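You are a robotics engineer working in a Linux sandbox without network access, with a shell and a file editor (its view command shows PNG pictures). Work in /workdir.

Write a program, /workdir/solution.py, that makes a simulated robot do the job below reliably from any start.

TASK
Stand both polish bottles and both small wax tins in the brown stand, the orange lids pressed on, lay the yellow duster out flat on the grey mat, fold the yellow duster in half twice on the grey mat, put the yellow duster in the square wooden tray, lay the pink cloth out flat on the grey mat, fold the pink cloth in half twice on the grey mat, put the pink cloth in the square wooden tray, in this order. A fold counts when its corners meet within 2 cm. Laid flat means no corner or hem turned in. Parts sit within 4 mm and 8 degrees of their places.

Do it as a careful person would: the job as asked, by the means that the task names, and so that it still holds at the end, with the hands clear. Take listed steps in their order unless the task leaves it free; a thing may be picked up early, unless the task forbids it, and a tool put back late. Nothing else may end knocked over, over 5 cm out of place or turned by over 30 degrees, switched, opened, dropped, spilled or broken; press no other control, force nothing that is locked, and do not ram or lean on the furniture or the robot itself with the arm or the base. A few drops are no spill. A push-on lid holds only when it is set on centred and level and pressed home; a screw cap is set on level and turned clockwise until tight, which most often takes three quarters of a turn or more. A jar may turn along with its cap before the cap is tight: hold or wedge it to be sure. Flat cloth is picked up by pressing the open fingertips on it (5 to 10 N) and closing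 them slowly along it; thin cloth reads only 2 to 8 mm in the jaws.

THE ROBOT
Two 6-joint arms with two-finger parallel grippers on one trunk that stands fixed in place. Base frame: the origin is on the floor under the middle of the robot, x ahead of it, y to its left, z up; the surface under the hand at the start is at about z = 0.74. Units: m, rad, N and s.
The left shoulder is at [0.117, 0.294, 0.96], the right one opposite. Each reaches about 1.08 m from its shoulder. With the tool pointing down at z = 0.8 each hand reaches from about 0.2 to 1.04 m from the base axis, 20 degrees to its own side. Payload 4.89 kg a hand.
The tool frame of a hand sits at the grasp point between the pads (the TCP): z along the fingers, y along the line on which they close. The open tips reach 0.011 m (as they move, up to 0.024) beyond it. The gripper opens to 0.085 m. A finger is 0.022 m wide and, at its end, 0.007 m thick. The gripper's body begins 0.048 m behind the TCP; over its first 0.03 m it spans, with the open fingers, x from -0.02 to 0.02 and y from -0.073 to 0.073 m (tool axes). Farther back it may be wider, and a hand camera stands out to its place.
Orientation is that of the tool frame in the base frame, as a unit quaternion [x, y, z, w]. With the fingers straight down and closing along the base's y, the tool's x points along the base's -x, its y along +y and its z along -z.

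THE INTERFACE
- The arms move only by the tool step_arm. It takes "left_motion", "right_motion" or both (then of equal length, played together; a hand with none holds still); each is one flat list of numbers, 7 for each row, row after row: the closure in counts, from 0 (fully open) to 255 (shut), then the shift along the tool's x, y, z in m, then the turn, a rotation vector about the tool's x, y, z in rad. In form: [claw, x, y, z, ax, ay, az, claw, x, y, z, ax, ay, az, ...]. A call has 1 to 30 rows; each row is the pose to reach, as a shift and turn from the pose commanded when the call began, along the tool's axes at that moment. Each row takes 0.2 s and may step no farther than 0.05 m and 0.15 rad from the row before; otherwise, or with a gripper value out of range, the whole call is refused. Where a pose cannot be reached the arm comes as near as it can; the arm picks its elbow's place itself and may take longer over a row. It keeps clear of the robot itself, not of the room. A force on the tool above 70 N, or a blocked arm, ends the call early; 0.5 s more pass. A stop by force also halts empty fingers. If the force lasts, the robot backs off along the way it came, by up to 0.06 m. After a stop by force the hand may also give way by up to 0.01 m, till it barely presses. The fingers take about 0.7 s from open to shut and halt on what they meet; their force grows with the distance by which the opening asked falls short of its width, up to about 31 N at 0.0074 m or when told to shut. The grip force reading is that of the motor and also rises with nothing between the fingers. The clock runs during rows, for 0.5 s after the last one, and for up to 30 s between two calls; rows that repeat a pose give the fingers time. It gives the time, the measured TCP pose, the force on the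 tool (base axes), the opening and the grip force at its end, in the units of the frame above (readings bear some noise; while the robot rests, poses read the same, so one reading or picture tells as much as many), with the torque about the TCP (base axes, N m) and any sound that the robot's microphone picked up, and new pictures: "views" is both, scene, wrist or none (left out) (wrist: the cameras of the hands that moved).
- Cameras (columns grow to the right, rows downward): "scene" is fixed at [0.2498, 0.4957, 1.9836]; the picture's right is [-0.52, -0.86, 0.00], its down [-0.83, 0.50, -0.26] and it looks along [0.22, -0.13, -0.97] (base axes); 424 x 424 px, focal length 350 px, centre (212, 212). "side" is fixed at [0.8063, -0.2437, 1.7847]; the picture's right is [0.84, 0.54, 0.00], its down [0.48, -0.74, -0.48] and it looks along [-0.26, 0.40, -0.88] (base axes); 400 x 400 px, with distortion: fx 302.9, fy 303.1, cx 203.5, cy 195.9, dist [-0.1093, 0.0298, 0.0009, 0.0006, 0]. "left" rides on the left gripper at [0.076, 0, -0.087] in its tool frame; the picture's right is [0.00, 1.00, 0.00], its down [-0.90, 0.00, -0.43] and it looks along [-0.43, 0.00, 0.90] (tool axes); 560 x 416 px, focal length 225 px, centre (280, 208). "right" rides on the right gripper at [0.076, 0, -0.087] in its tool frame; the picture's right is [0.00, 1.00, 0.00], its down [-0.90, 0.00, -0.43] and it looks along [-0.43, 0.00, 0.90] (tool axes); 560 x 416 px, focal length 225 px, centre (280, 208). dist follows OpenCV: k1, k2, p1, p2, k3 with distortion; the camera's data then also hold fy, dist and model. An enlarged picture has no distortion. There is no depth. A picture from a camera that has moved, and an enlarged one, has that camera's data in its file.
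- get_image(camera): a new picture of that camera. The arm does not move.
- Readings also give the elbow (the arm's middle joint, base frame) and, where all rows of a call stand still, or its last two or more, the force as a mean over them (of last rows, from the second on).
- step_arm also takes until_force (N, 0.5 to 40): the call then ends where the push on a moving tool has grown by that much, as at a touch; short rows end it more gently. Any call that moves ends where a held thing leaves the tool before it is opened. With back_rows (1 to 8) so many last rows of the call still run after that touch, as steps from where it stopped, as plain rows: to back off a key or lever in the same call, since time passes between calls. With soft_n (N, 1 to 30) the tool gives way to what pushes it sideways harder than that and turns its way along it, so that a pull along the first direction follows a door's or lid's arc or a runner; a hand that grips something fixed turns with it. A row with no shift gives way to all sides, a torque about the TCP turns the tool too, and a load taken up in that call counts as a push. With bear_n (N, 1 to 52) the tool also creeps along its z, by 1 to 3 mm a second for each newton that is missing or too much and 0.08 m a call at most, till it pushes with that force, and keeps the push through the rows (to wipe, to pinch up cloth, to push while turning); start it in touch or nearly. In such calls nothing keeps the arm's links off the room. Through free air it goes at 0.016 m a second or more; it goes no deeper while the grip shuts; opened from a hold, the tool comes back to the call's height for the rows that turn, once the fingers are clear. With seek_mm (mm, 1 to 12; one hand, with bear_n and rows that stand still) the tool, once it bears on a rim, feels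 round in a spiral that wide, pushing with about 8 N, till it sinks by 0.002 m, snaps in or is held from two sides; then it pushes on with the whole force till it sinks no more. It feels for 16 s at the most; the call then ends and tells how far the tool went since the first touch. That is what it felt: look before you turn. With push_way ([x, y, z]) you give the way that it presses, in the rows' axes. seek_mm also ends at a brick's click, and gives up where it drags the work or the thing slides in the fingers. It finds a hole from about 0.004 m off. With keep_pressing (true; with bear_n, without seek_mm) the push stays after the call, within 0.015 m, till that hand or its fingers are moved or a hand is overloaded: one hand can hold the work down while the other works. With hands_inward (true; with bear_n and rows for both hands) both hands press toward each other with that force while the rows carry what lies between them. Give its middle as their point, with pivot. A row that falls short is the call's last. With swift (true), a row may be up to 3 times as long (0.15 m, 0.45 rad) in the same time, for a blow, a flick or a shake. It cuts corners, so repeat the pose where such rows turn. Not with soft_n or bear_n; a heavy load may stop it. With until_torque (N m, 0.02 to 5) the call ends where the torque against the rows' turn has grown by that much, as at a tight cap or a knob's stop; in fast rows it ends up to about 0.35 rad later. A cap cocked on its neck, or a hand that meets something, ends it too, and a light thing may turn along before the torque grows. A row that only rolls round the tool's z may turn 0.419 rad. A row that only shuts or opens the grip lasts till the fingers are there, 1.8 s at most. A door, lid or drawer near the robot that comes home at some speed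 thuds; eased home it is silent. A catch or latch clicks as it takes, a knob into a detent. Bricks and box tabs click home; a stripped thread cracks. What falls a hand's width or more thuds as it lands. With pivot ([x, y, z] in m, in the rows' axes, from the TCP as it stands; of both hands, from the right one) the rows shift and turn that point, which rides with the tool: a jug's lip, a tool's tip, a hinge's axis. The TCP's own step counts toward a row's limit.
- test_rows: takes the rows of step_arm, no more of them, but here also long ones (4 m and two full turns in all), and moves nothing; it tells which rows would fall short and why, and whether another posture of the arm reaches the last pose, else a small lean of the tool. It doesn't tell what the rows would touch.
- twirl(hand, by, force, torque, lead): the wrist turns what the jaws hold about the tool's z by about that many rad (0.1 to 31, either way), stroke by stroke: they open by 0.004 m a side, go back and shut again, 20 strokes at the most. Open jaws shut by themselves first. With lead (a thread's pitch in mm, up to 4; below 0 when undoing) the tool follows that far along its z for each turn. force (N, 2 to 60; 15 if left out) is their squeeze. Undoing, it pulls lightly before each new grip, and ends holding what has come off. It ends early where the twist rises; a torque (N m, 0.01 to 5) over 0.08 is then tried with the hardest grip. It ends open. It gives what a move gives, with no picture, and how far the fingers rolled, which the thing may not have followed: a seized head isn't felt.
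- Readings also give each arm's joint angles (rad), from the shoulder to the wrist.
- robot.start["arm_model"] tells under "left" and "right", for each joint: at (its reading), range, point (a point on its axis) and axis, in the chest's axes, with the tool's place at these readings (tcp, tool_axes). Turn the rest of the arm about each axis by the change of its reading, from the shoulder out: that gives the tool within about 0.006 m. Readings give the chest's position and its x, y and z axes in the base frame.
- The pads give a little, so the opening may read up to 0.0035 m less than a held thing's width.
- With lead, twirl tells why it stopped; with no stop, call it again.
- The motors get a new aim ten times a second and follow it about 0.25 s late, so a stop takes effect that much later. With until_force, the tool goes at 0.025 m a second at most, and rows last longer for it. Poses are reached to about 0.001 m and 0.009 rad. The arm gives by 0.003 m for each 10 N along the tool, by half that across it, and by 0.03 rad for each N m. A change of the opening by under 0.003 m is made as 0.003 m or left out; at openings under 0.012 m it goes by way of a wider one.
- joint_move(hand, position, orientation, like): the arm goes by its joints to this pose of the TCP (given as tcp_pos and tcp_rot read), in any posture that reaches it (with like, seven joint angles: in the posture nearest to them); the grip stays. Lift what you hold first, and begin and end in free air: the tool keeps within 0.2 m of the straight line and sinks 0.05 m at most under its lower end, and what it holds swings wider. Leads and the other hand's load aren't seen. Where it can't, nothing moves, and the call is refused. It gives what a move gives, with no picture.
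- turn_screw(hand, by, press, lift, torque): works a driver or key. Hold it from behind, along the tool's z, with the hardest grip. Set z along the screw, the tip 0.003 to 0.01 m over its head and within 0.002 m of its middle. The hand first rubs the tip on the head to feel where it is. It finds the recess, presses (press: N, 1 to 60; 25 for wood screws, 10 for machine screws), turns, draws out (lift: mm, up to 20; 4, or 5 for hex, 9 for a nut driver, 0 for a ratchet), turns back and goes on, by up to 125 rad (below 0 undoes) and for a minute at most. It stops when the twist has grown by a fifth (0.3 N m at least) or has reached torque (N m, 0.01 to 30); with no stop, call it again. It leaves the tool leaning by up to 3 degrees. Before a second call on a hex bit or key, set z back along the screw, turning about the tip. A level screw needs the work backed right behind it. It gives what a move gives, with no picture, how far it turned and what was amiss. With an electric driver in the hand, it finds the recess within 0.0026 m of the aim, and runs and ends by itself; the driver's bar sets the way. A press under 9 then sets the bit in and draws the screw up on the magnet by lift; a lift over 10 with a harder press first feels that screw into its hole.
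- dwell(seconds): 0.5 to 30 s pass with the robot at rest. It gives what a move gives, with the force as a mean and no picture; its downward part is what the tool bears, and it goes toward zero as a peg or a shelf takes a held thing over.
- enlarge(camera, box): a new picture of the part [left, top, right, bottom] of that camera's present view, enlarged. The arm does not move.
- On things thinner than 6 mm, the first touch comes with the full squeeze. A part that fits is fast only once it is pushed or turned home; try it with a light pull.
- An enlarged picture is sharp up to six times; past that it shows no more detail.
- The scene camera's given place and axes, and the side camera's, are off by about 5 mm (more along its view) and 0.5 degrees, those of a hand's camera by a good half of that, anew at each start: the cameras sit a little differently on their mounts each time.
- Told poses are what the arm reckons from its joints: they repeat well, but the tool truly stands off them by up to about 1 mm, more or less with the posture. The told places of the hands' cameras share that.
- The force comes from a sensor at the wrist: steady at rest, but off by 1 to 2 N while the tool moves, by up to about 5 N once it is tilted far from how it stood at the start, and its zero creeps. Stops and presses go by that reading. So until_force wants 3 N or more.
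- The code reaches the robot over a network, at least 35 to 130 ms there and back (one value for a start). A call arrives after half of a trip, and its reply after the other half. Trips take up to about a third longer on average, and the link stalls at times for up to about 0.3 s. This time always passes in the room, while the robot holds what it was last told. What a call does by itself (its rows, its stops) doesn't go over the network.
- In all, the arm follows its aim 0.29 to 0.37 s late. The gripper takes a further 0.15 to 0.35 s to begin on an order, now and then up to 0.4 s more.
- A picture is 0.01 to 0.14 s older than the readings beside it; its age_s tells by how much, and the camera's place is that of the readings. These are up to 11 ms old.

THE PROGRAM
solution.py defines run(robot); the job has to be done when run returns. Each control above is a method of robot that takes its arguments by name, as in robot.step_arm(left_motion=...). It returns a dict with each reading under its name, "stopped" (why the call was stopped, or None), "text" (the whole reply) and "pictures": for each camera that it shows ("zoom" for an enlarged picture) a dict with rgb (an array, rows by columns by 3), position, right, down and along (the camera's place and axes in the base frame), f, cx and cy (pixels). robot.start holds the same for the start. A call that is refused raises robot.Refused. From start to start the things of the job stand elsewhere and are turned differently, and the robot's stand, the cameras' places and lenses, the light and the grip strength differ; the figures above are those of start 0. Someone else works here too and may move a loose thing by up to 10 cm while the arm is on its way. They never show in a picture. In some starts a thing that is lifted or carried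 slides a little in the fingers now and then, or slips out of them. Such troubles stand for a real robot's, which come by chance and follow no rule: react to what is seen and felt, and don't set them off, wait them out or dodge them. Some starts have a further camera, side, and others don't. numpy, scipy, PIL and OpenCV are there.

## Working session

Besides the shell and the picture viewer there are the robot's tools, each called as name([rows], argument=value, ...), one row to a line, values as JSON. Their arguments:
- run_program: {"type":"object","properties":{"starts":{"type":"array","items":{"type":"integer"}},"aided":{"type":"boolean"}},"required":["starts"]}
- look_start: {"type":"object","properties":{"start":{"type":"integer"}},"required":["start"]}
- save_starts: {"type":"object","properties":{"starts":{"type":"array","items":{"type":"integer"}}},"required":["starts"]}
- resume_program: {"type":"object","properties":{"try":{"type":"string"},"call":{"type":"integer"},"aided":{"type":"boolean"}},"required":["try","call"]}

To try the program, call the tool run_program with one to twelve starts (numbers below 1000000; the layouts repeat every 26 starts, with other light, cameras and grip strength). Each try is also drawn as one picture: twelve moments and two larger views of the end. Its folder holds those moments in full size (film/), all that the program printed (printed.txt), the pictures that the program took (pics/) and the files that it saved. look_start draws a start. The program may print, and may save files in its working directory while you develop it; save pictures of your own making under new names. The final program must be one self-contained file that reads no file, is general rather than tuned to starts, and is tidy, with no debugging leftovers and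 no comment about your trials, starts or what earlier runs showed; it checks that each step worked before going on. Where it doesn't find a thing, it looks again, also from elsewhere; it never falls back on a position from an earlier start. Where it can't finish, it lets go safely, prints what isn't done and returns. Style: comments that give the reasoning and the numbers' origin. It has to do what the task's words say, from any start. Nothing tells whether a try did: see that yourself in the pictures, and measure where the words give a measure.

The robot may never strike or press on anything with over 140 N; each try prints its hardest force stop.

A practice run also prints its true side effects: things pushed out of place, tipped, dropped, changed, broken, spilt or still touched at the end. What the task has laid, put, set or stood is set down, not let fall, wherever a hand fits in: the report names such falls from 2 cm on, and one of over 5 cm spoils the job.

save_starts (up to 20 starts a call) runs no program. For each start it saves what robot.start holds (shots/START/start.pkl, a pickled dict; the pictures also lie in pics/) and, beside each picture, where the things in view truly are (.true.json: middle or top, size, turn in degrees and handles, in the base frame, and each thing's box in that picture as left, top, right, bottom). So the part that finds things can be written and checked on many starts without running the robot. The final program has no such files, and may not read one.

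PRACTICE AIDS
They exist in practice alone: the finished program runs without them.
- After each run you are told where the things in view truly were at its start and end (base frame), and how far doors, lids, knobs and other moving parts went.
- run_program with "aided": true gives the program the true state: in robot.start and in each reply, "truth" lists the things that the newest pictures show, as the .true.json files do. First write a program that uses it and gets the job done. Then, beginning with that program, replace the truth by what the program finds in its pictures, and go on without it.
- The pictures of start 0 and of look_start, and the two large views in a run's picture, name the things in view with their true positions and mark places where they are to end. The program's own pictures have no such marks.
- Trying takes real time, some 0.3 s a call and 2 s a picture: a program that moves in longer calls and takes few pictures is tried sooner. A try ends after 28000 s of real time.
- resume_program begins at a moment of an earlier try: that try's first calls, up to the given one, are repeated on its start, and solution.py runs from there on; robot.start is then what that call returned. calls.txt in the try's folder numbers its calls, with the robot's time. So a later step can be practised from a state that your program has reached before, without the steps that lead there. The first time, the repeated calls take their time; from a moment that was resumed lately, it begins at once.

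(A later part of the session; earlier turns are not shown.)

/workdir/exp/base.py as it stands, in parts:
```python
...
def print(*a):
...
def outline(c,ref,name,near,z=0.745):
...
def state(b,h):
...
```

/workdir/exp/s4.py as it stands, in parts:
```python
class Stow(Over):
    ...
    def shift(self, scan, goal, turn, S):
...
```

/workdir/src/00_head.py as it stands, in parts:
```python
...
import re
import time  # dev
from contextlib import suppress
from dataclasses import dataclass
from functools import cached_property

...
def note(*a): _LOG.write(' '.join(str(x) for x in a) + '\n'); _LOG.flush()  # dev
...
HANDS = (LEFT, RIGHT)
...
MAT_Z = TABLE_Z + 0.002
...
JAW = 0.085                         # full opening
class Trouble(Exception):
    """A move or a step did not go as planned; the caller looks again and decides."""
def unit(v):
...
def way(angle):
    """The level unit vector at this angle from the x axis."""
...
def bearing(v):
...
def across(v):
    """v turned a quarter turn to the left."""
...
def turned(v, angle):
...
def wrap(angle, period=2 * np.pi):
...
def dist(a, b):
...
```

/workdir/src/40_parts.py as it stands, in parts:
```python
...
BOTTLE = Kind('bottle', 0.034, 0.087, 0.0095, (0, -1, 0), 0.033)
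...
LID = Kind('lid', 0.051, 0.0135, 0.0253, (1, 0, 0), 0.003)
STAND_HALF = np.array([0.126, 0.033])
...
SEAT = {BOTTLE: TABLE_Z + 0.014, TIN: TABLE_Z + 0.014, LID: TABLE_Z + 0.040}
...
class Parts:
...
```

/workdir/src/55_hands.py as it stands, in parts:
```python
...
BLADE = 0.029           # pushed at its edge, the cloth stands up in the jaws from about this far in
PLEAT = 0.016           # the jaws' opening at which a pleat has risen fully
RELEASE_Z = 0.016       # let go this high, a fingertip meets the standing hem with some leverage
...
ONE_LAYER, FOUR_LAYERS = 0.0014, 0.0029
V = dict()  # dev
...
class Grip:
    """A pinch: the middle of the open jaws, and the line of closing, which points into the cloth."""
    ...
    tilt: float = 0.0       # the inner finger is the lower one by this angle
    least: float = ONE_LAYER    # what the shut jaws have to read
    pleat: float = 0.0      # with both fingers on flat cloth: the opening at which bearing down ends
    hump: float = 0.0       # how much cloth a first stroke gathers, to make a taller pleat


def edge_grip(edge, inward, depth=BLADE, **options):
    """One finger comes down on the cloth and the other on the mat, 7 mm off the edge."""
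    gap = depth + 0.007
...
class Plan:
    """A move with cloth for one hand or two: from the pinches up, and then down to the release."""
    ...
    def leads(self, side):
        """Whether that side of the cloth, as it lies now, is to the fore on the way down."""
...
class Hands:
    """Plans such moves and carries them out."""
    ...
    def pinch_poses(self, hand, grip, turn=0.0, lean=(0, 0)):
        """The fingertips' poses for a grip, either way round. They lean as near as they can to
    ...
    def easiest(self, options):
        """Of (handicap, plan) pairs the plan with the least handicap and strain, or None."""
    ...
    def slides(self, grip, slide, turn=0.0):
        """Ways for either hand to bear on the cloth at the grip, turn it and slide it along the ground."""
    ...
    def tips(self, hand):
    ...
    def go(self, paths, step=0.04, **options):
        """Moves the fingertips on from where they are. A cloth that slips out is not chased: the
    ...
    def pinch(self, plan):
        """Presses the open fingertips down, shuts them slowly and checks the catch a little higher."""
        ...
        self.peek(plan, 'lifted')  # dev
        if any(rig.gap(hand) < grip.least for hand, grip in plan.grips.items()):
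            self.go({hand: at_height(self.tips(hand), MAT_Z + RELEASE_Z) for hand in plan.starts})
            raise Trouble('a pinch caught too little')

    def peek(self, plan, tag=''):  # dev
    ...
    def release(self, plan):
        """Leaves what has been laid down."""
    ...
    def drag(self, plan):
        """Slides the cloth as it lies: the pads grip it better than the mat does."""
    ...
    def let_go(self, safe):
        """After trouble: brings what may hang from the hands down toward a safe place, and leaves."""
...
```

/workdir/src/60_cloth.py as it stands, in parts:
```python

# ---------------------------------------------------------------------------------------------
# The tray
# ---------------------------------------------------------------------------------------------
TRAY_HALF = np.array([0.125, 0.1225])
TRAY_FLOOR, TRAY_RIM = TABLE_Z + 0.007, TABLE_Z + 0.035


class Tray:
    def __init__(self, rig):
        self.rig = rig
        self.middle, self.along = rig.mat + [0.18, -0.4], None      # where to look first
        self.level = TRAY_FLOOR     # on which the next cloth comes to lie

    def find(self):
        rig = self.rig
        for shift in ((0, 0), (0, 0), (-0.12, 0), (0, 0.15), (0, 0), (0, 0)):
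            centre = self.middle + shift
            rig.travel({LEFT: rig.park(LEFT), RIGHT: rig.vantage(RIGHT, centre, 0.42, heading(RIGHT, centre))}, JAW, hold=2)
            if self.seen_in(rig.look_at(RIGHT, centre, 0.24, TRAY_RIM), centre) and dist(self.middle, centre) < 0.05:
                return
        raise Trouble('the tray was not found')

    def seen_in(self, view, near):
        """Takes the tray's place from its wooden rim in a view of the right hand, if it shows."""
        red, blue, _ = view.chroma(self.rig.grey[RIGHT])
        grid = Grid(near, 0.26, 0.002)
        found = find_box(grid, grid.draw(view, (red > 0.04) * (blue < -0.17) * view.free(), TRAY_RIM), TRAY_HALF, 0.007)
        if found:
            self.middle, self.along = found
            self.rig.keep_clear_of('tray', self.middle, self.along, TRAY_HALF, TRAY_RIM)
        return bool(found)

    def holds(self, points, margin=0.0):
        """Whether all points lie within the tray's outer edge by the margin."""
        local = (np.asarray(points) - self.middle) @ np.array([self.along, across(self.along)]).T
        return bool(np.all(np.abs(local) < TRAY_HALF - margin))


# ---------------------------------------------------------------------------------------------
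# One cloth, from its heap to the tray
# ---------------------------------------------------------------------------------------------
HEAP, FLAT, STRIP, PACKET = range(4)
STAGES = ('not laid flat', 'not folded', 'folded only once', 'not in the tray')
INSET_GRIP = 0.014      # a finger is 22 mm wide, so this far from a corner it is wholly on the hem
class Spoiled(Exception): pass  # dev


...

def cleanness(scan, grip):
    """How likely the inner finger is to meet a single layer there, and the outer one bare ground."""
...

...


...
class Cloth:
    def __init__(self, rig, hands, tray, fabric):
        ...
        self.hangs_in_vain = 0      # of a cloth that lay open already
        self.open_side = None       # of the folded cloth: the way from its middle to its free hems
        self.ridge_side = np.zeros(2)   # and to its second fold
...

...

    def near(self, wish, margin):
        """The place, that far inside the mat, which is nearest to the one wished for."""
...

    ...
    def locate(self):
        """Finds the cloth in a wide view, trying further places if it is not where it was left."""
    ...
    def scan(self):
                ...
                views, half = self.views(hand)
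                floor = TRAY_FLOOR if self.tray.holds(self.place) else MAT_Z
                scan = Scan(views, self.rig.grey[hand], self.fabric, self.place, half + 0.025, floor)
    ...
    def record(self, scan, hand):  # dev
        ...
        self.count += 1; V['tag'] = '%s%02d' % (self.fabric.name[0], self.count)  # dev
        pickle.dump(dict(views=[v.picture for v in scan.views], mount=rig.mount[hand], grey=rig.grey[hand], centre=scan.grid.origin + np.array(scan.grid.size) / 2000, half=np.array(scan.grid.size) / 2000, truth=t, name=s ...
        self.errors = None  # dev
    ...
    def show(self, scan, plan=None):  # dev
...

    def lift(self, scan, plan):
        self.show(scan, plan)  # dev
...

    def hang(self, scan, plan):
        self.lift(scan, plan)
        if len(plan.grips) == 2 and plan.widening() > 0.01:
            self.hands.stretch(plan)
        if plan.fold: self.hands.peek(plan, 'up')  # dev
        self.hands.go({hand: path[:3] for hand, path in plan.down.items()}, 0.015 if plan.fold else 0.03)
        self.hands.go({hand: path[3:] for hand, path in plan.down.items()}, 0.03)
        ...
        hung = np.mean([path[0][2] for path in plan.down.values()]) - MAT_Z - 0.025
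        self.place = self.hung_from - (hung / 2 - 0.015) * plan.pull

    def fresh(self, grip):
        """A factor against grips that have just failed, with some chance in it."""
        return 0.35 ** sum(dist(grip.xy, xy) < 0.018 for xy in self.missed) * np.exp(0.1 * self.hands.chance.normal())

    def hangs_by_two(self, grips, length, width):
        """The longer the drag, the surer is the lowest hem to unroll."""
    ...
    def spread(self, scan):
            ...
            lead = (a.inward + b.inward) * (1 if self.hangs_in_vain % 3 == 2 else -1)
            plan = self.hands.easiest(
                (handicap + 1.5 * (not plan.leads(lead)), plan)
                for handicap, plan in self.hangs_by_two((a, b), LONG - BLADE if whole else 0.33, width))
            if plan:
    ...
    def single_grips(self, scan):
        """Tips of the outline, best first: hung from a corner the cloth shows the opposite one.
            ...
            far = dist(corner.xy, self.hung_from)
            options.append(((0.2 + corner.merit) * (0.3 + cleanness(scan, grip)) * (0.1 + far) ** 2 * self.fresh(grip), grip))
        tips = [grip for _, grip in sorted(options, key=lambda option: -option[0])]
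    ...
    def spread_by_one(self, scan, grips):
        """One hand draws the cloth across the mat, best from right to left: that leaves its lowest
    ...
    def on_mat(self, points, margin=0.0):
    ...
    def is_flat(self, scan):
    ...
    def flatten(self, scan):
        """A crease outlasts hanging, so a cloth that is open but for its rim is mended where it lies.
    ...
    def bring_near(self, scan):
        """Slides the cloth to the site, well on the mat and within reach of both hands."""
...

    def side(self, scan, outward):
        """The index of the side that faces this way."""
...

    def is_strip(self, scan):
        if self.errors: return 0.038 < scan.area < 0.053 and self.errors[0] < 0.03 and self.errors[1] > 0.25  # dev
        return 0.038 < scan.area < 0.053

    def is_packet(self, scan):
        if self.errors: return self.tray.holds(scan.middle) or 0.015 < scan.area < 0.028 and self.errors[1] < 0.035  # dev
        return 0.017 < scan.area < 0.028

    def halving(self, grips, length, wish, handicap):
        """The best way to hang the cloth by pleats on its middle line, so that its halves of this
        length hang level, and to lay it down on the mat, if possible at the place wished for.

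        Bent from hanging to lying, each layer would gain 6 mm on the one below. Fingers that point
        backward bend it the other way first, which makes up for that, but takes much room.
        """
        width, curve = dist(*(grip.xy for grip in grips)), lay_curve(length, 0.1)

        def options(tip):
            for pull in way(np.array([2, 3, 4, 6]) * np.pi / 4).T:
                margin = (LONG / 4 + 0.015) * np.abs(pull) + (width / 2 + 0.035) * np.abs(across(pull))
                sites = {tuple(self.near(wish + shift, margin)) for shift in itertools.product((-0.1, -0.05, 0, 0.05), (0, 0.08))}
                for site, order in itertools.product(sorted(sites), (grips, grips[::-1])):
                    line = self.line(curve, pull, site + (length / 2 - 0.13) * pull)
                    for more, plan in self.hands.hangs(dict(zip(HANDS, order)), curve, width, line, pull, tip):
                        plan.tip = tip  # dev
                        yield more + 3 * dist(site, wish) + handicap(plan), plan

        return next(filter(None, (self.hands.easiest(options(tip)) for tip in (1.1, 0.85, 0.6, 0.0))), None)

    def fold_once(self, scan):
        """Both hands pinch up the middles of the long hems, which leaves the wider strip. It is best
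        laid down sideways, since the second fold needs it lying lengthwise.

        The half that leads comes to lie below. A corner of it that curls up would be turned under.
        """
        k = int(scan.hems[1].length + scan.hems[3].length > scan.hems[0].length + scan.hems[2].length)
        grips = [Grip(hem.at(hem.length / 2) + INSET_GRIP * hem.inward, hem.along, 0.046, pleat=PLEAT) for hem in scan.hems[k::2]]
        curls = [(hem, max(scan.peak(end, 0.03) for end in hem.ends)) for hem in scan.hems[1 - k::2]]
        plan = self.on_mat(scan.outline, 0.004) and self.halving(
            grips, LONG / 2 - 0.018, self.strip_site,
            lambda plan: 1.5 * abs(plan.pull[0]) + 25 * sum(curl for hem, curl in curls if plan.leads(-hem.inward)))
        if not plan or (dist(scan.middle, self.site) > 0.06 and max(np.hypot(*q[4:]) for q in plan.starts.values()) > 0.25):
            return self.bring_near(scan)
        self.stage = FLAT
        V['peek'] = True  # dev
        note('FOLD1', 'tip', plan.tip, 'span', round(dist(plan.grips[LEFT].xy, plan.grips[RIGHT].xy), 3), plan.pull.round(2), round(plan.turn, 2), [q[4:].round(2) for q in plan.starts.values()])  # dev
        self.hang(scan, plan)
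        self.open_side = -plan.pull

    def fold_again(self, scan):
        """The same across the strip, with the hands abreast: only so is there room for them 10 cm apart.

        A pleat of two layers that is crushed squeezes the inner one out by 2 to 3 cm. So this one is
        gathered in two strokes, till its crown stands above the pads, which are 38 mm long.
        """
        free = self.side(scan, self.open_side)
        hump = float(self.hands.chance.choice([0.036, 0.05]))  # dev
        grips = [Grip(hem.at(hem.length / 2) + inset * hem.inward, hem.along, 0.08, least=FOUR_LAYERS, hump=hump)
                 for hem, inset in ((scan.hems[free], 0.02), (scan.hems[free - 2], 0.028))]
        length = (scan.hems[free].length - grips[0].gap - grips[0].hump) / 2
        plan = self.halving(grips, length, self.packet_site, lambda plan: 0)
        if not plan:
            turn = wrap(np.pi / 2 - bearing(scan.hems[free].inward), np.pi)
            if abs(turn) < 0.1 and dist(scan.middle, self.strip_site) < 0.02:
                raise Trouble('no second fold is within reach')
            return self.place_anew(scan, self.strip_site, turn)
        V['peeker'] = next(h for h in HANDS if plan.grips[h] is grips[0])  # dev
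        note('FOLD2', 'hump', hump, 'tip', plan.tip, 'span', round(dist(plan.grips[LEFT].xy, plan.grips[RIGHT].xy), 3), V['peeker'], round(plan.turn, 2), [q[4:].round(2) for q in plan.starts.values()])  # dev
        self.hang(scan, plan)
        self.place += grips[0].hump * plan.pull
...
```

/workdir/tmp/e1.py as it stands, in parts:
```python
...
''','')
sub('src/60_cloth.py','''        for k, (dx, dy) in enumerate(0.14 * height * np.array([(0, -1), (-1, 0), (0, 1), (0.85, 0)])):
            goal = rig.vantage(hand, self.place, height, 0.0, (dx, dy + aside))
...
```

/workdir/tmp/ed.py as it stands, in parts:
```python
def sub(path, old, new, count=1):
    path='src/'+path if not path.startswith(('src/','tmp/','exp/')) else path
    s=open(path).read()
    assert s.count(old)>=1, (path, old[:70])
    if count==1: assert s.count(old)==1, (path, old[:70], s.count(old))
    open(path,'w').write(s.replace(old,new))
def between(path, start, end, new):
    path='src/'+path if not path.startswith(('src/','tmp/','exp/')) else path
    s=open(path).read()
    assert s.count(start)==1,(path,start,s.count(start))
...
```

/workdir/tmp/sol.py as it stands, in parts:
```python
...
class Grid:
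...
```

View /workdir/tmp/m.png

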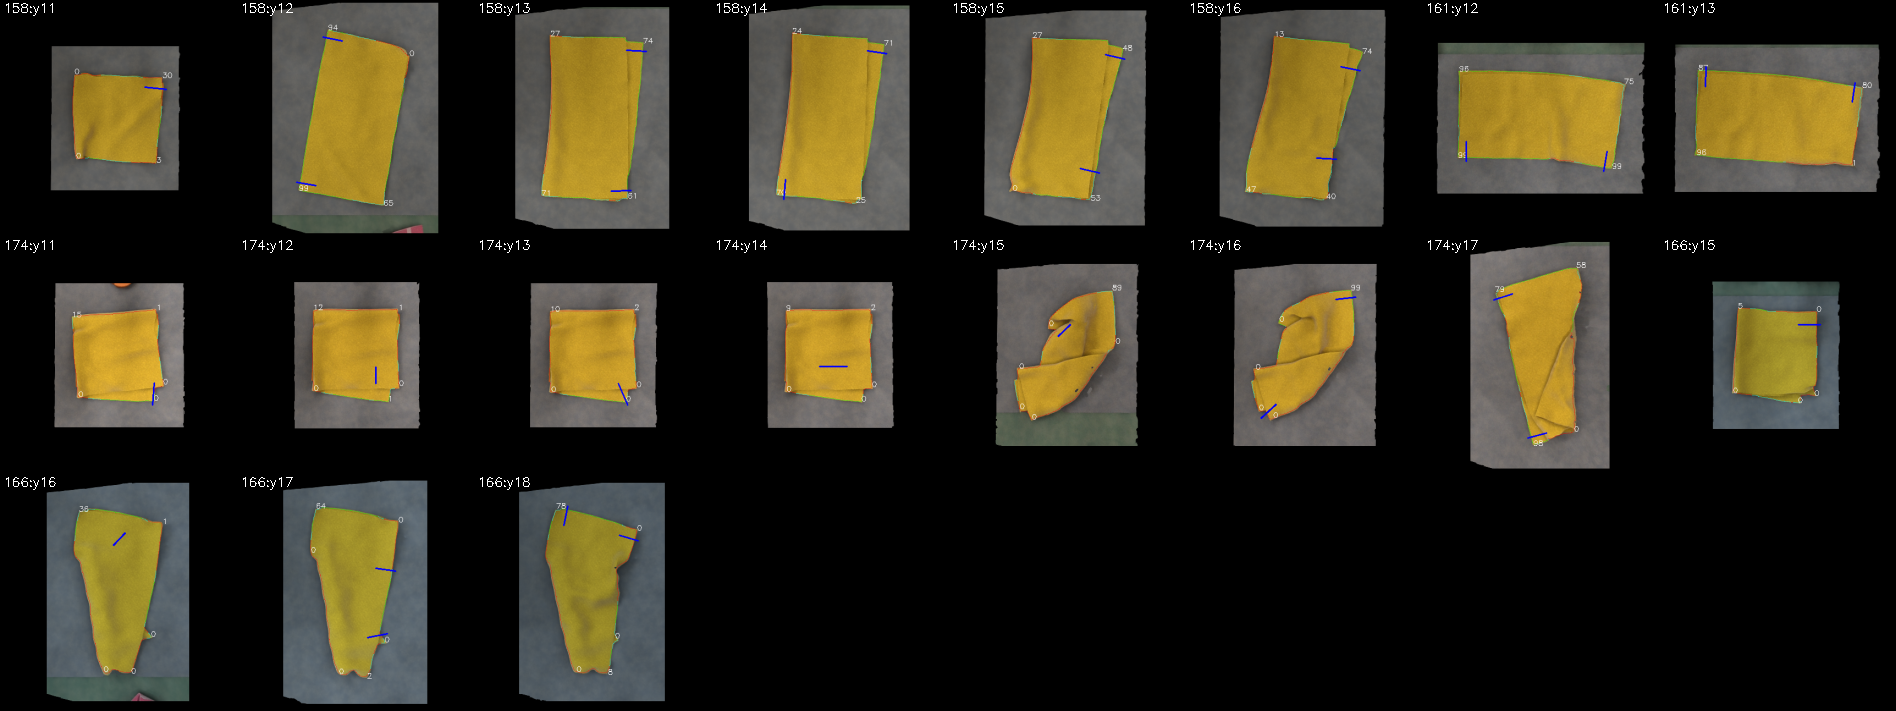

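```bash
cd /workdir; export PYTHONPATH=$PYTHONPATH:tmp; cp -r src old/src_2220; cat > tmp/e3.py <<'E'
from ed import sub
F='src/60_cloth.py'
def between(a,b,new,f=F):
    s=open(f).read(); i=s.index(a); j=s.index(b,i) if b else len(s); open(f,'w').write(s[:i]+new+s[j:])
sub('src/00_head.py','import time  # dev\n','import time\n')
sub('src/00_head.py','from dataclasses import dataclass\n','from dataclasses import dataclass, replace\n')
sub('src/55_hands.py','''    least: float = ONE_LAYER    # what the shut jaws have to read
''','''    least: float = ONE_LAYER    # what the shut jaws have to read
    most: float = JAW
''')
sub('src/55_hands.py','''    hump: float = 0.0       # how much cloth a first stroke gathers, to make a taller pleat
''','''    hump: float = 0.0       # how much cloth a first stroke gathers, to make a taller pleat

    def holds(self, reading):
        return self.least <= reading <= self.most
''')
sub('src/55_hands.py','''        if any(rig.gap(hand) < grip.least for hand, grip in plan.grips.items()):
''','''        if not all(grip.holds(rig.gap(hand)) for hand, grip in plan.grips.items()):
''')
sub('src/55_hands.py',"'a pinch caught too little'","'a pinch caught too little or too much'")
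sub(F,'''        self.level = TRAY_FLOOR     # on which the next cloth comes to lie
''','''        self.level = TRAY_FLOOR     # on which the next cloth comes to lie
''')
between('    def holds(self, points, margin=0.0):','# -----------------------------------------------------------------------------------','''    def depth(self, points):
        """How far points lie within the tray's outer edge; below 0 outside it."""
        local = (np.asarray(points) - self.middle) @ np.array([self.along, across(self.along)]).T
        return (TRAY_HALF - np.abs(local)).min(axis=-1)

    @contextmanager
    def entered(self):
        """For moves that are laid out to pass over its rim."""
        self.rig.boxes.pop('tray')
        try:
            yield
        finally:
            self.rig.keep_clear_of('tray', self.middle, self.along, TRAY_HALF, TRAY_RIM)


''')
sub('src/00_head.py','from contextlib import suppress','from contextlib import contextmanager, suppress')
s=open(F).read().replace('self.tray.holds(self.place)','self.tray.depth(self.place) > 0').replace('class Spoiled(Exception): pass  # dev\n',''); open(F,'w').write(s)
sub(F,'''def cleanness(scan, grip):''','''def harm(curl):
    """What a curled corner does to a fold if it ends on top: from 15 mm on, enough to spoil it."""
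    return (max(curl - 0.007, 0) / 0.007) ** 2


def cleanness(scan, grip):''')
between('        self.open_side = None ','    def near(self, wish','''        # Directions from the folded cloth's middle, which turn along with it.
        self.open_sides = []        # for each fold, to the free hems
        self.curls = []             # to the corners of the strip's upper layer, with their curl
        self.shifts, self.misfits = 0, []       # since the last fold; the misfit before each drag
        self.refolds = 0
        self.stage = HEAP
        self.count = 0; V['name'] = fabric.name; self.truth = None  # dev

    def run(self, deadline):
        """Each round looks at the cloth and takes it a stage on, or back to the start if it lies badly."""
        self.locate()
        setbacks = 0    # in a row
        while time.time() < deadline and setbacks < 20:
            try:
                if self.advance(self.scan()):
                    return
                setbacks = 0
            except Trouble as trouble:
                note('TROUBLE', trouble)  # dev
                setbacks += 1
                if setbacks % 5 == 0:
                    self.stage = HEAP
                self.hands.let_go(self.site)
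        raise Trouble('the %s is %s' % (self.fabric.name, STAGES[self.stage]))

    def advance(self, scan):
        """Takes the step that the cloth's state calls for. True once it lies folded in the tray."""
        V['peek'] = self.stage > FLAT  # dev
        if self.tray.depth(scan.outline).max() > 0:
            if self.is_stowed(scan):
                return True
            self.take_out(scan)
        elif self.stage >= STRIP and self.is_packet(scan):
            self.stage = PACKET
            self.finish(scan)
        elif self.stage in (FLAT, STRIP) and self.is_strip(scan):
            self.stage = STRIP
            self.fold_again(scan)
        elif self.is_flat(scan):
            self.fold_once(scan)
        elif self.open_sides and scan.area < 0.6 * SHORT * LONG:
            self.unfold(scan)
        else:
            self.stage = HEAP
            self.flatten(scan)
        return False

''')
sub(F,"open_side=self.open_side, ridge_side=self.ridge_side,","open_sides=self.open_sides, open_side=(self.open_sides or [None])[-1],")
between('    def lift(self, scan, plan):','    def hang(self, scan, plan):','''    def pinch(self, scan, plan):
        self.show(scan, plan)  # dev
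        try:
            self.hands.pinch(plan)
        except Trouble:
            self.missed += [grip.xy for hand, grip in plan.grips.items()
                            if self.rig.opening[hand] > 0 or not grip.holds(self.rig.gap(hand))]
            raise
        self.missed = []

''')
sub(F,'''        self.lift(scan, plan)
''','''        self.pinch(scan, plan)
        self.dragged, self.ironed, self.repairs, self.slid, self.shifts, self.misfits = [], [], 0, False, 0, []
        self.turn_marks(plan.turn)
        self.hands.go(plan.up, 0.035)
''')
sub(F,"        if plan.fold: self.hands.peek(plan, 'up')  # dev\n","")
sub(F,'''        self.place = self.hung_from - (hung / 2 - 0.015) * plan.pull
''','''        self.place = self.hung_from - (hung / 2 - 0.015) * plan.pull
        self.open_sides = [*self.open_sides, -plan.pull] if plan.fold else []

    def turn_marks(self, angle):
        self.open_sides = [turned(side, angle) for side in self.open_sides]
        self.curls = [(turned(side, angle), curl) for side, curl in self.curls]
''')
between('    def fresh(self, grip):','    def hangs_by_two','''    def misses(self, grip):
        return sum(dist(grip.xy, xy) < 0.027 for xy in self.missed)

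    def fresh(self, grip):
        """A factor against grips that have just failed, with some chance in it."""
        return 0.4 ** self.misses(grip) * np.exp(0.1 * self.hands.chance.normal())

    def adapted(self, grip, doubled=False):
        """An edge grip misses where a lower layer sticks out, so the next try goes deeper. Of a
        cloth that lies doubled it must take one layer alone, unless that keeps failing."""
        return replace(grip, xy=grip.xy + 0.011 * (self.misses(grip) % 3) * grip.inward,
                       most=FOUR_LAYERS if doubled and len(self.missed) < 4 else JAW)

''')
sub(F,'''            plan = self.hands.easiest(
                (handicap + 1.5 * (not plan.leads(lead)), plan)
                for handicap, plan in self.hangs_by_two((a, b), LONG''','''            grips = [self.adapted(grip, whole and scan.area < 0.56 * SHORT * LONG) for grip in (a, b)]
            plan = self.hands.easiest(
                (handicap + 1.5 * (not plan.leads(lead)), plan)
                for handicap, plan in self.hangs_by_two(grips, LONG''')
sub(F,"* self.fresh(grip), grip))","* self.fresh(grip), self.adapted(grip)))")
between('    def side(self, scan, outward):','    def halving(','''    def is_strip(self, scan):
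        """Halved, the cloth is 157 mm wide at both ends; an offset of its layers adds half of itself."""
        free = scan.side(self.open_sides[0])
        return (0.45 < scan.area / (SHORT * LONG) < 0.56 and scan.hems[free].length > 0.275
                and all(0.149 < scan.breadth(free, end) < 0.165 for end in scan.hems[free].ends)
                and all(dist(scan.tips[k].xy, scan.hems[k].ends[0]) < 0.017 for k in (free, free - 3)))

    def is_packet(self, scan):
        return len(self.open_sides) == 2 and 0.21 < scan.area / (SHORT * LONG) < 0.3

    def misfit(self, scan):
        """An estimate of how far apart the four corners of the quartered cloth lie.

        Only the outermost one can be seen. But cloth that one layer lacks at the open corner shows
        in another, which makes the whole larger than 157 by 147 mm, or in a bulge. The weights are
        a fit to measured corners.
        """
        first, second = (scan.side(side) for side in self.open_sides)
        k = first if (first - second) % 4 == 1 else second
        corner = scan.hems[k].ends[0]
        sizes = np.array([scan.breadth(first, corner), scan.breadth(second, corner)])
        level = np.median(scan.height[scan.mask])
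        signs = [*(sizes - [0.157, 0.147]), *([0.153, 0.144] - sizes), scan.tips[k].short - 0.002,
                 scan.peak(corner, 0.04) - level - 0.002, scan.peak(scan.middle, 0.2) - level - 0.004]
        note('  misfit', (np.array(signs) * 1000).round(1).tolist(), round(11.5 + 1000 * np.maximum(signs, 0) @ [0.6, 0.8, 1.2, 1.2, 0.4, 0.2, 0.8], 1))  # dev
        return 0.0115 + np.maximum(signs, 0) @ [0.6, 0.8, 1.2, 1.2, 0.4, 0.2, 0.8]

    def tolerance(self):
        """The estimate is good to some 5 mm. It is trusted further the more often it has said no."""
        return 0.018 + 0.001 * self.refolds

    def is_stowed(self, scan):
        return (self.stage == PACKET and self.is_packet(scan) and self.tray.depth(scan.outline).min() > 0.002
                and self.misfit(scan) < self.tolerance() + 0.004)

''')
between('    def fold_once(self, scan):',None,'''    def fold_once(self, scan):
        """Both hands pinch up the middles of the long hems, which leaves the wider strip. It is best
        laid down sideways, since the second fold needs it lying lengthwise.

        The half that leads comes to lie below. Of the other one, the far corner will end on top.
        """
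        k = int(scan.hems[1].length + scan.hems[3].length > scan.hems[0].length + scan.hems[2].length)
        grips = [Grip(hem.at(hem.length / 2) + INSET_GRIP * hem.inward, hem.along, 0.046, pleat=PLEAT) for hem in scan.hems[k::2]]
        curls = [(tip.xy - scan.middle, tip.curl) for tip in scan.tips]

        def handicap(plan):
            upper = sorted((turned(side, plan.turn)[0], harm(curl)) for side, curl in curls if not plan.leads(side))
            harms = [value for _, value in upper]
            return 2 * min(harms) + (min(harms[-1] - min(harms), 1) if abs(plan.pull[0]) < 0.1 else 1.5)

        plan = self.on_mat(scan.outline, 0.004) and self.halving(grips, LONG / 2 - 0.018, self.strip_site, handicap)
        if not plan or (dist(scan.middle, self.site) > 0.06 and max(np.hypot(*q[4:]) for q in plan.starts.values()) > 0.3):
            return self.bring_near(scan)
        self.stage, self.open_sides = FLAT, []
        self.curls = [(side, curl) for side, curl in curls if not plan.leads(side)]
        note('FOLD1', 'tip', plan.tip, 'curls', [round(c * 1000) for _, c in curls], 'upper', [round(c * 1000) for _, c in self.curls], plan.pull.round(2), round(plan.turn, 2), [q[4:].round(2) for q in plan.starts.values()])  # dev
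        self.hang(scan, plan)

    def fold_again(self, scan):
        """The same across the strip, with the hands abreast: only so is there room for them 10 cm apart.

        A pleat of two layers that is crushed squeezes the inner one out by 2 to 3 cm. So this one is
        gathered in two strokes, till its crown stands above the pads, which are 38 mm long.
        """
        free = scan.side(self.open_sides[0])
        grips = [Grip(hem.at(hem.length / 2) + inset * hem.inward, hem.along, 0.08, least=FOUR_LAYERS, hump=0.05)
                 for hem, inset in ((scan.hems[free], 0.02), (scan.hems[free - 2], 0.028))]
        length = (scan.hems[free].length - grips[0].gap - grips[0].hump) / 2
        least = min(harm(curl) for _, curl in self.curls)

        def plan_at(site, turn):
            """The fold as it would be with the strip put there, and its curl's harm beyond the least."""
            def on_top(plan):
                return min((plan.leads(turned(side, turn)), harm(curl)) for side, curl in self.curls)[1] - least

            moved = [replace(grip, xy=site + turned(grip.xy - scan.middle, turn), inward=turned(grip.inward, turn)) for grip in grips]
            plan = self.halving(moved, length, self.packet_site, lambda plan: 2 * on_top(plan))
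            return plan, on_top(plan) if plan else np.inf

        plan, excess = plan_at(scan.middle, 0.0)
        if excess > 0.5 and (self.shifts < 2 or not plan):
            lengthwise = wrap(np.pi / 2 - bearing(scan.hems[free].inward), np.pi)
            turns = sorted((lengthwise, lengthwise - np.pi * np.sign(lengthwise)), key=lambda turn: 0.15 * abs(turn) + max(
                (turned(side, turn)[0], harm(curl)) for side, curl in self.curls)[1])
            sites = [self.near(self.strip_site + step, (0.16, 0.09)) for step in ((0, -0.02), (-0.04, -0.02), (0.04, -0.02), (0, 0.05))]
            for turn, site in itertools.product(turns, sites[self.shifts % 4:] + sites[:self.shifts % 4]):
                if plan_at(site, turn)[1] < excess - 0.3 and self.place_anew(scan, site, turn):
                    return
        if not plan:
            raise Trouble('no second fold is within reach')
        note('FOLD2', 'tip', plan.tip, 'excess', round(excess, 1), plan.pull.round(2), round(plan.turn, 2), [q[4:].round(2) for q in plan.starts.values()])  # dev
        self.hang(scan, plan)
        self.place += grips[0].hump * plan.pull

    def place_anew(self, scan, goal, turn):
        """Turns and slides the folded cloth under two fingertips; its layers cling and go as one.
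        False if that is out of reach."""
        plan = self.hands.easiest(option for k in range(8) for option in self.hands.slides(
            Grip(scan.middle, way(k * np.pi / 8), 0.07, 5), goal - scan.middle, turn))
        if plan:
            note('SHIFT', list(plan.starts), (goal - scan.middle).round(3), round(turn, 2))  # dev
            self.show(scan, plan)  # dev
            self.shifts += 1
            self.hands.drag(plan)
            self.place = goal
            self.turn_marks(turn)
        return bool(plan)

    # ----- putting it away

    def finish(self, scan):
        """Draws the quartered cloth by its second fold to the mat's edge before the tray, which
        pulls its layers taut. If its corners meet then, it is drawn on over the rim: hung up and
        laid down again, its layers would shift."""
        misfit = self.misfit(scan)
        good = bool(self.misfits) and misfit < self.tolerance() and self.on_mat(scan.outline, -0.01)
        hopeful = not self.misfits or (len(self.misfits) < 3 and misfit < self.misfits[-1] - 0.002)
        if len(self.missed) > 2 or self.shifts > 6 or not (good or hopeful):
            return self.unfold(scan)
        tray = self.tray
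        tray.find()
        ridge = scan.hems[scan.side(-self.open_sides[1])]
        pull = max(way(bearing(tray.along) + np.arange(4) * np.pi / 2).T, key=lambda axis: -axis[1])
        # At the end of the arms' reach the cloth keeps to the tray's near side.
        stretch = min(dist(SHOULDER[hand][:2], tray.middle - 0.2 * pull) for hand in HANDS) - 0.9
        lane = tray.middle - np.clip(stretch, 0, 0.018) * across(pull)
        start = self.near(tray.middle - 0.27 * pull - np.clip(stretch, 0, 0.04) * across(pull), 0.095)
        turn = wrap(bearing(pull) - bearing(-ridge.inward))
        ahead, aside = turned(start - scan.middle, -bearing(pull))
        if good and abs(turn) < 0.15 and abs(ahead) < 0.05 and abs(aside) < 0.02:
            note('STOW')  # dev
            self.stow(scan, ridge, lane, pull, turn)
        elif not good and abs(turn) < 0.25 and 0.06 < ahead < 0.25 and abs(aside) < 0.3 * ahead:
            note('ALIGN')  # dev
            # The fingers hold the cloth 47 mm ahead of its middle.
            self.trail(scan, ridge, [(start + (0.047 - run) * pull, MAT_Z + z) for run, z in (
                (0.7 * ahead, 0.04), (0.03, 0.04), (0, RELEASE_Z))], pull, turn)
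            self.misfits.append(misfit)
            self.place = start
        elif not any(self.place_anew(scan, start - (0 if good else run) * pull, turn) for run in (0.11, 0.08)):
            raise Trouble('the folded %s is out of reach' % self.fabric.name)

    def stow(self, scan, ridge, lane, pull, turn):
        """The fingertips pass 17 mm over the rim. The first cloth is drawn on till the open fingers
        are 8 mm short of the far wall. The second is laid down as soon as it is in, so that it is
        not dragged over the first."""
        high, low = TRAY_RIM + 0.017, self.tray.level + RELEASE_Z
        if self.tray.level == TRAY_FLOOR:
            curve = [(-0.14, high), (0, high), (0.05, high - 0.005), (0.078, low)]
        else:
            curve = [(-0.14, high), (-0.09, high + 0.005), (-0.03, high + 0.03), (0.005, high + 0.025), (0.035, low)]
        with self.tray.entered():
            self.trail(scan, ridge, [(lane + run * pull, z) for run, z in curve], pull, turn)
        self.place = self.hung_from = self.tray.middle

    def trail(self, scan, ridge, points, pull, turn):
        """Draws the cloth by its second fold through the points. Pinched 26 mm deep, the fold stands up in
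        the jaws with all four layers: 8 mm less catches the outer layer alone, 8 mm more bunches them."""
        grip = edge_grip(ridge.at(ridge.length / 2), ridge.inward, 0.026 + 0.003 * len(self.missed), tilt=-0.08, least=FOUR_LAYERS)

        def options():
            for hand in HANDS:
                for start in self.hands.pinch_poses(hand, grip):
                    path = [pose(xy, z, start[3] + turn) for xy, z in points]
                    yield 0, Plan({hand: grip}, {hand: start}, {hand: path[:-1]}, {hand: path[-1:]}, pull, turn)

        plan = self.hands.easiest(options())
        if not plan:
            raise Trouble('the way to the tray is out of reach')
        self.pinch(scan, plan)
        self.turn_marks(turn)
        self.hands.go(plan.up, 0.012)
        self.hands.go(plan.down, 0.005, until_force=6)
        self.hands.release(plan)

    # ----- starting over

    def unfold(self, scan):
        """Takes a strip by both corners of its upper layer, and anything else by one of them."""
        self.refolds += self.stage == PACKET
        self.stage = HEAP
        free = scan.hems[scan.side(self.open_sides[0])]
        note('UNFOLD', round(free.length, 3))  # dev
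        grips = [self.adapted(edge_grip(free.at(run), free.inward, BLADE + 0.005), True) for run in (0.02, free.length - 0.02)]
        plan = free.length > 0.25 and len(self.missed) < 4 and self.hands.easiest(
            (handicap + 1.5 * plan.leads(free.inward), plan)
            for handicap, plan in self.hangs_by_two(grips, LONG - BLADE, dist(grips[0].xy, grips[1].xy)))
        if plan:
            return self.hang(scan, plan)
        corner = scan.outline[np.argmax(scan.outline @ (sum(self.open_sides) + 0.1 * self.hands.chance.normal(size=2)))]
        self.spread_by_one(scan, self.top_grips(corner + 0.04 * unit(scan.middle - corner), scan.middle) + self.single_grips(scan))

    def top_grips(self, spot, middle):
        """Light pinches from above, for the uppermost layer alone; firmer after each miss."""
        return [Grip(spot, turned(unit(middle - spot), angle), 0.048, min(4 + len(self.missed), 9),
                     most=FOUR_LAYERS if len(self.missed) < 2 else JAW) for angle in np.array([0, 1, -1, 2]) * np.pi / 4]

    def take_out(self, scan):
        """Brings the cloth back from the tray or its rim, by a pinch that keeps 45 mm off the rim."""
        self.refolds += self.stage == PACKET
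        self.stage = HEAP
        note('TAKEOUT')  # dev
        self.tray.find()
        inside = cv2.erode(scan.mask.astype(np.uint8), np.ones((25, 25), np.uint8)) > 0
        spots = scan.grid.points()[inside if inside.any() else scan.mask]
        aim = scan.middle + 0.05 * sum(self.open_sides) + 0.008 * self.hands.chance.normal(size=2)
        spot = spots[np.argmin(np.linalg.norm(spots - aim, axis=1) + 20 * np.maximum(0.045 - np.abs(self.tray.depth(spots) - 0.004), 0))]
        with self.tray.entered():
            self.spread_by_one(scan, self.top_grips(spot, scan.middle))
''')
open('src/90_run.py','w').write('''

# ---------------------------------------------------------------------------------------------
# The job
# ---------------------------------------------------------------------------------------------
PATIENCE = 26000    # s of real time, of the 28000 that the job may take


def run(robot):
    deadline = time.time() + PATIENCE
    deadline = time.time() + V.get('limit', 3300)  # dev
    rig = Rig(robot)
    hands, tray = Hands(rig), Tray(rig)
    hands.chance = np.random.default_rng(int(robot.start['pictures']['scene']['position'][0] * 1e5))  # dev
    try:
        rig.survey()
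        pickle.dump((rig.mount, rig.grey, rig.mat), open('rig.pkl', 'wb'))  # dev
        tray.find()
    except Trouble as trouble:
        print('Nothing is done:', trouble)
        return
    parts = Parts(rig, tray)
    try:
        if V.get('noparts'): rig.boxes['parts'] = (np.r_[rig.mat + [-0.32, -0.6], 0], np.r_[rig.mat + [-0.04, -0.275], 0.83]); parts.stand = rig.mat + [-0.015, -0.411]; raise Trouble('skipped')  # dev
        parts.run()
    except Trouble as trouble:
        print('Not done:', trouble)
        note('PARTSFAILED', trouble)  # dev
    note('parts done', rig.state['time'], time.time() - _T0)  # dev
    along = way(np.pi / 2) if parts.along is None else parts.along
    rig.keep_clear_of('stand', parts.stand, along, STAND_HALF, SEAT[LID] + LID.height)
    rig.keep_clear_of('bottles', parts.stand - 0.07 * along, along, (0.045, 0.012), SEAT[BOTTLE] + BOTTLE.height - 0.006)
    for fabric in (YELLOW, PINK):
        note('CLOTH', fabric.name)  # dev
        try:
            Cloth(rig, hands, tray, fabric).run(deadline)
            tray.level += 0.012     # four layers as they lie
            note('DONE')  # dev
        except Trouble as trouble:
            print('Not done:', trouble)
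            note('FAILED', trouble)  # dev
    with suppress(Trouble):
        rig.travel({hand: rig.park(hand) for hand in HANDS}, JAW)
    note('end', rig.state['time'], time.time() - _T0)  # dev
''')
E
python3 tmp/e3.py; ./build.sh dev; grep -n "holds(\|open_side\b\|ridge_side" src/*.py | grep -v "# dev"; sed -n 1,339p src/40_parts.py | grep -n "tray" 
```

```text
src/40_parts.py:161:                    if new and rig.on_bench(xy) and not self.on_stand(xy) and not self.tray.holds(xy, -0.01):
src/55_hands.py:28:    def holds(self, reading):
src/55_hands.py:248:        if not all(grip.holds(rig.gap(hand)) for hand, grip in plan.grips.items()):
src/60_cloth.py:287:                            if self.rig.opening[hand] > 0 or not grip.holds(self.rig.gap(hand))]
84:    def __init__(self, rig, tray):
85:        self.rig, self.tray = rig, tray
160:                    # The tray's wood has the colour of the wax, and its corners pass for discs.
161:                    if new and rig.on_bench(xy) and not self.on_stand(xy) and not self.tray.holds(xy, -0.01):
```

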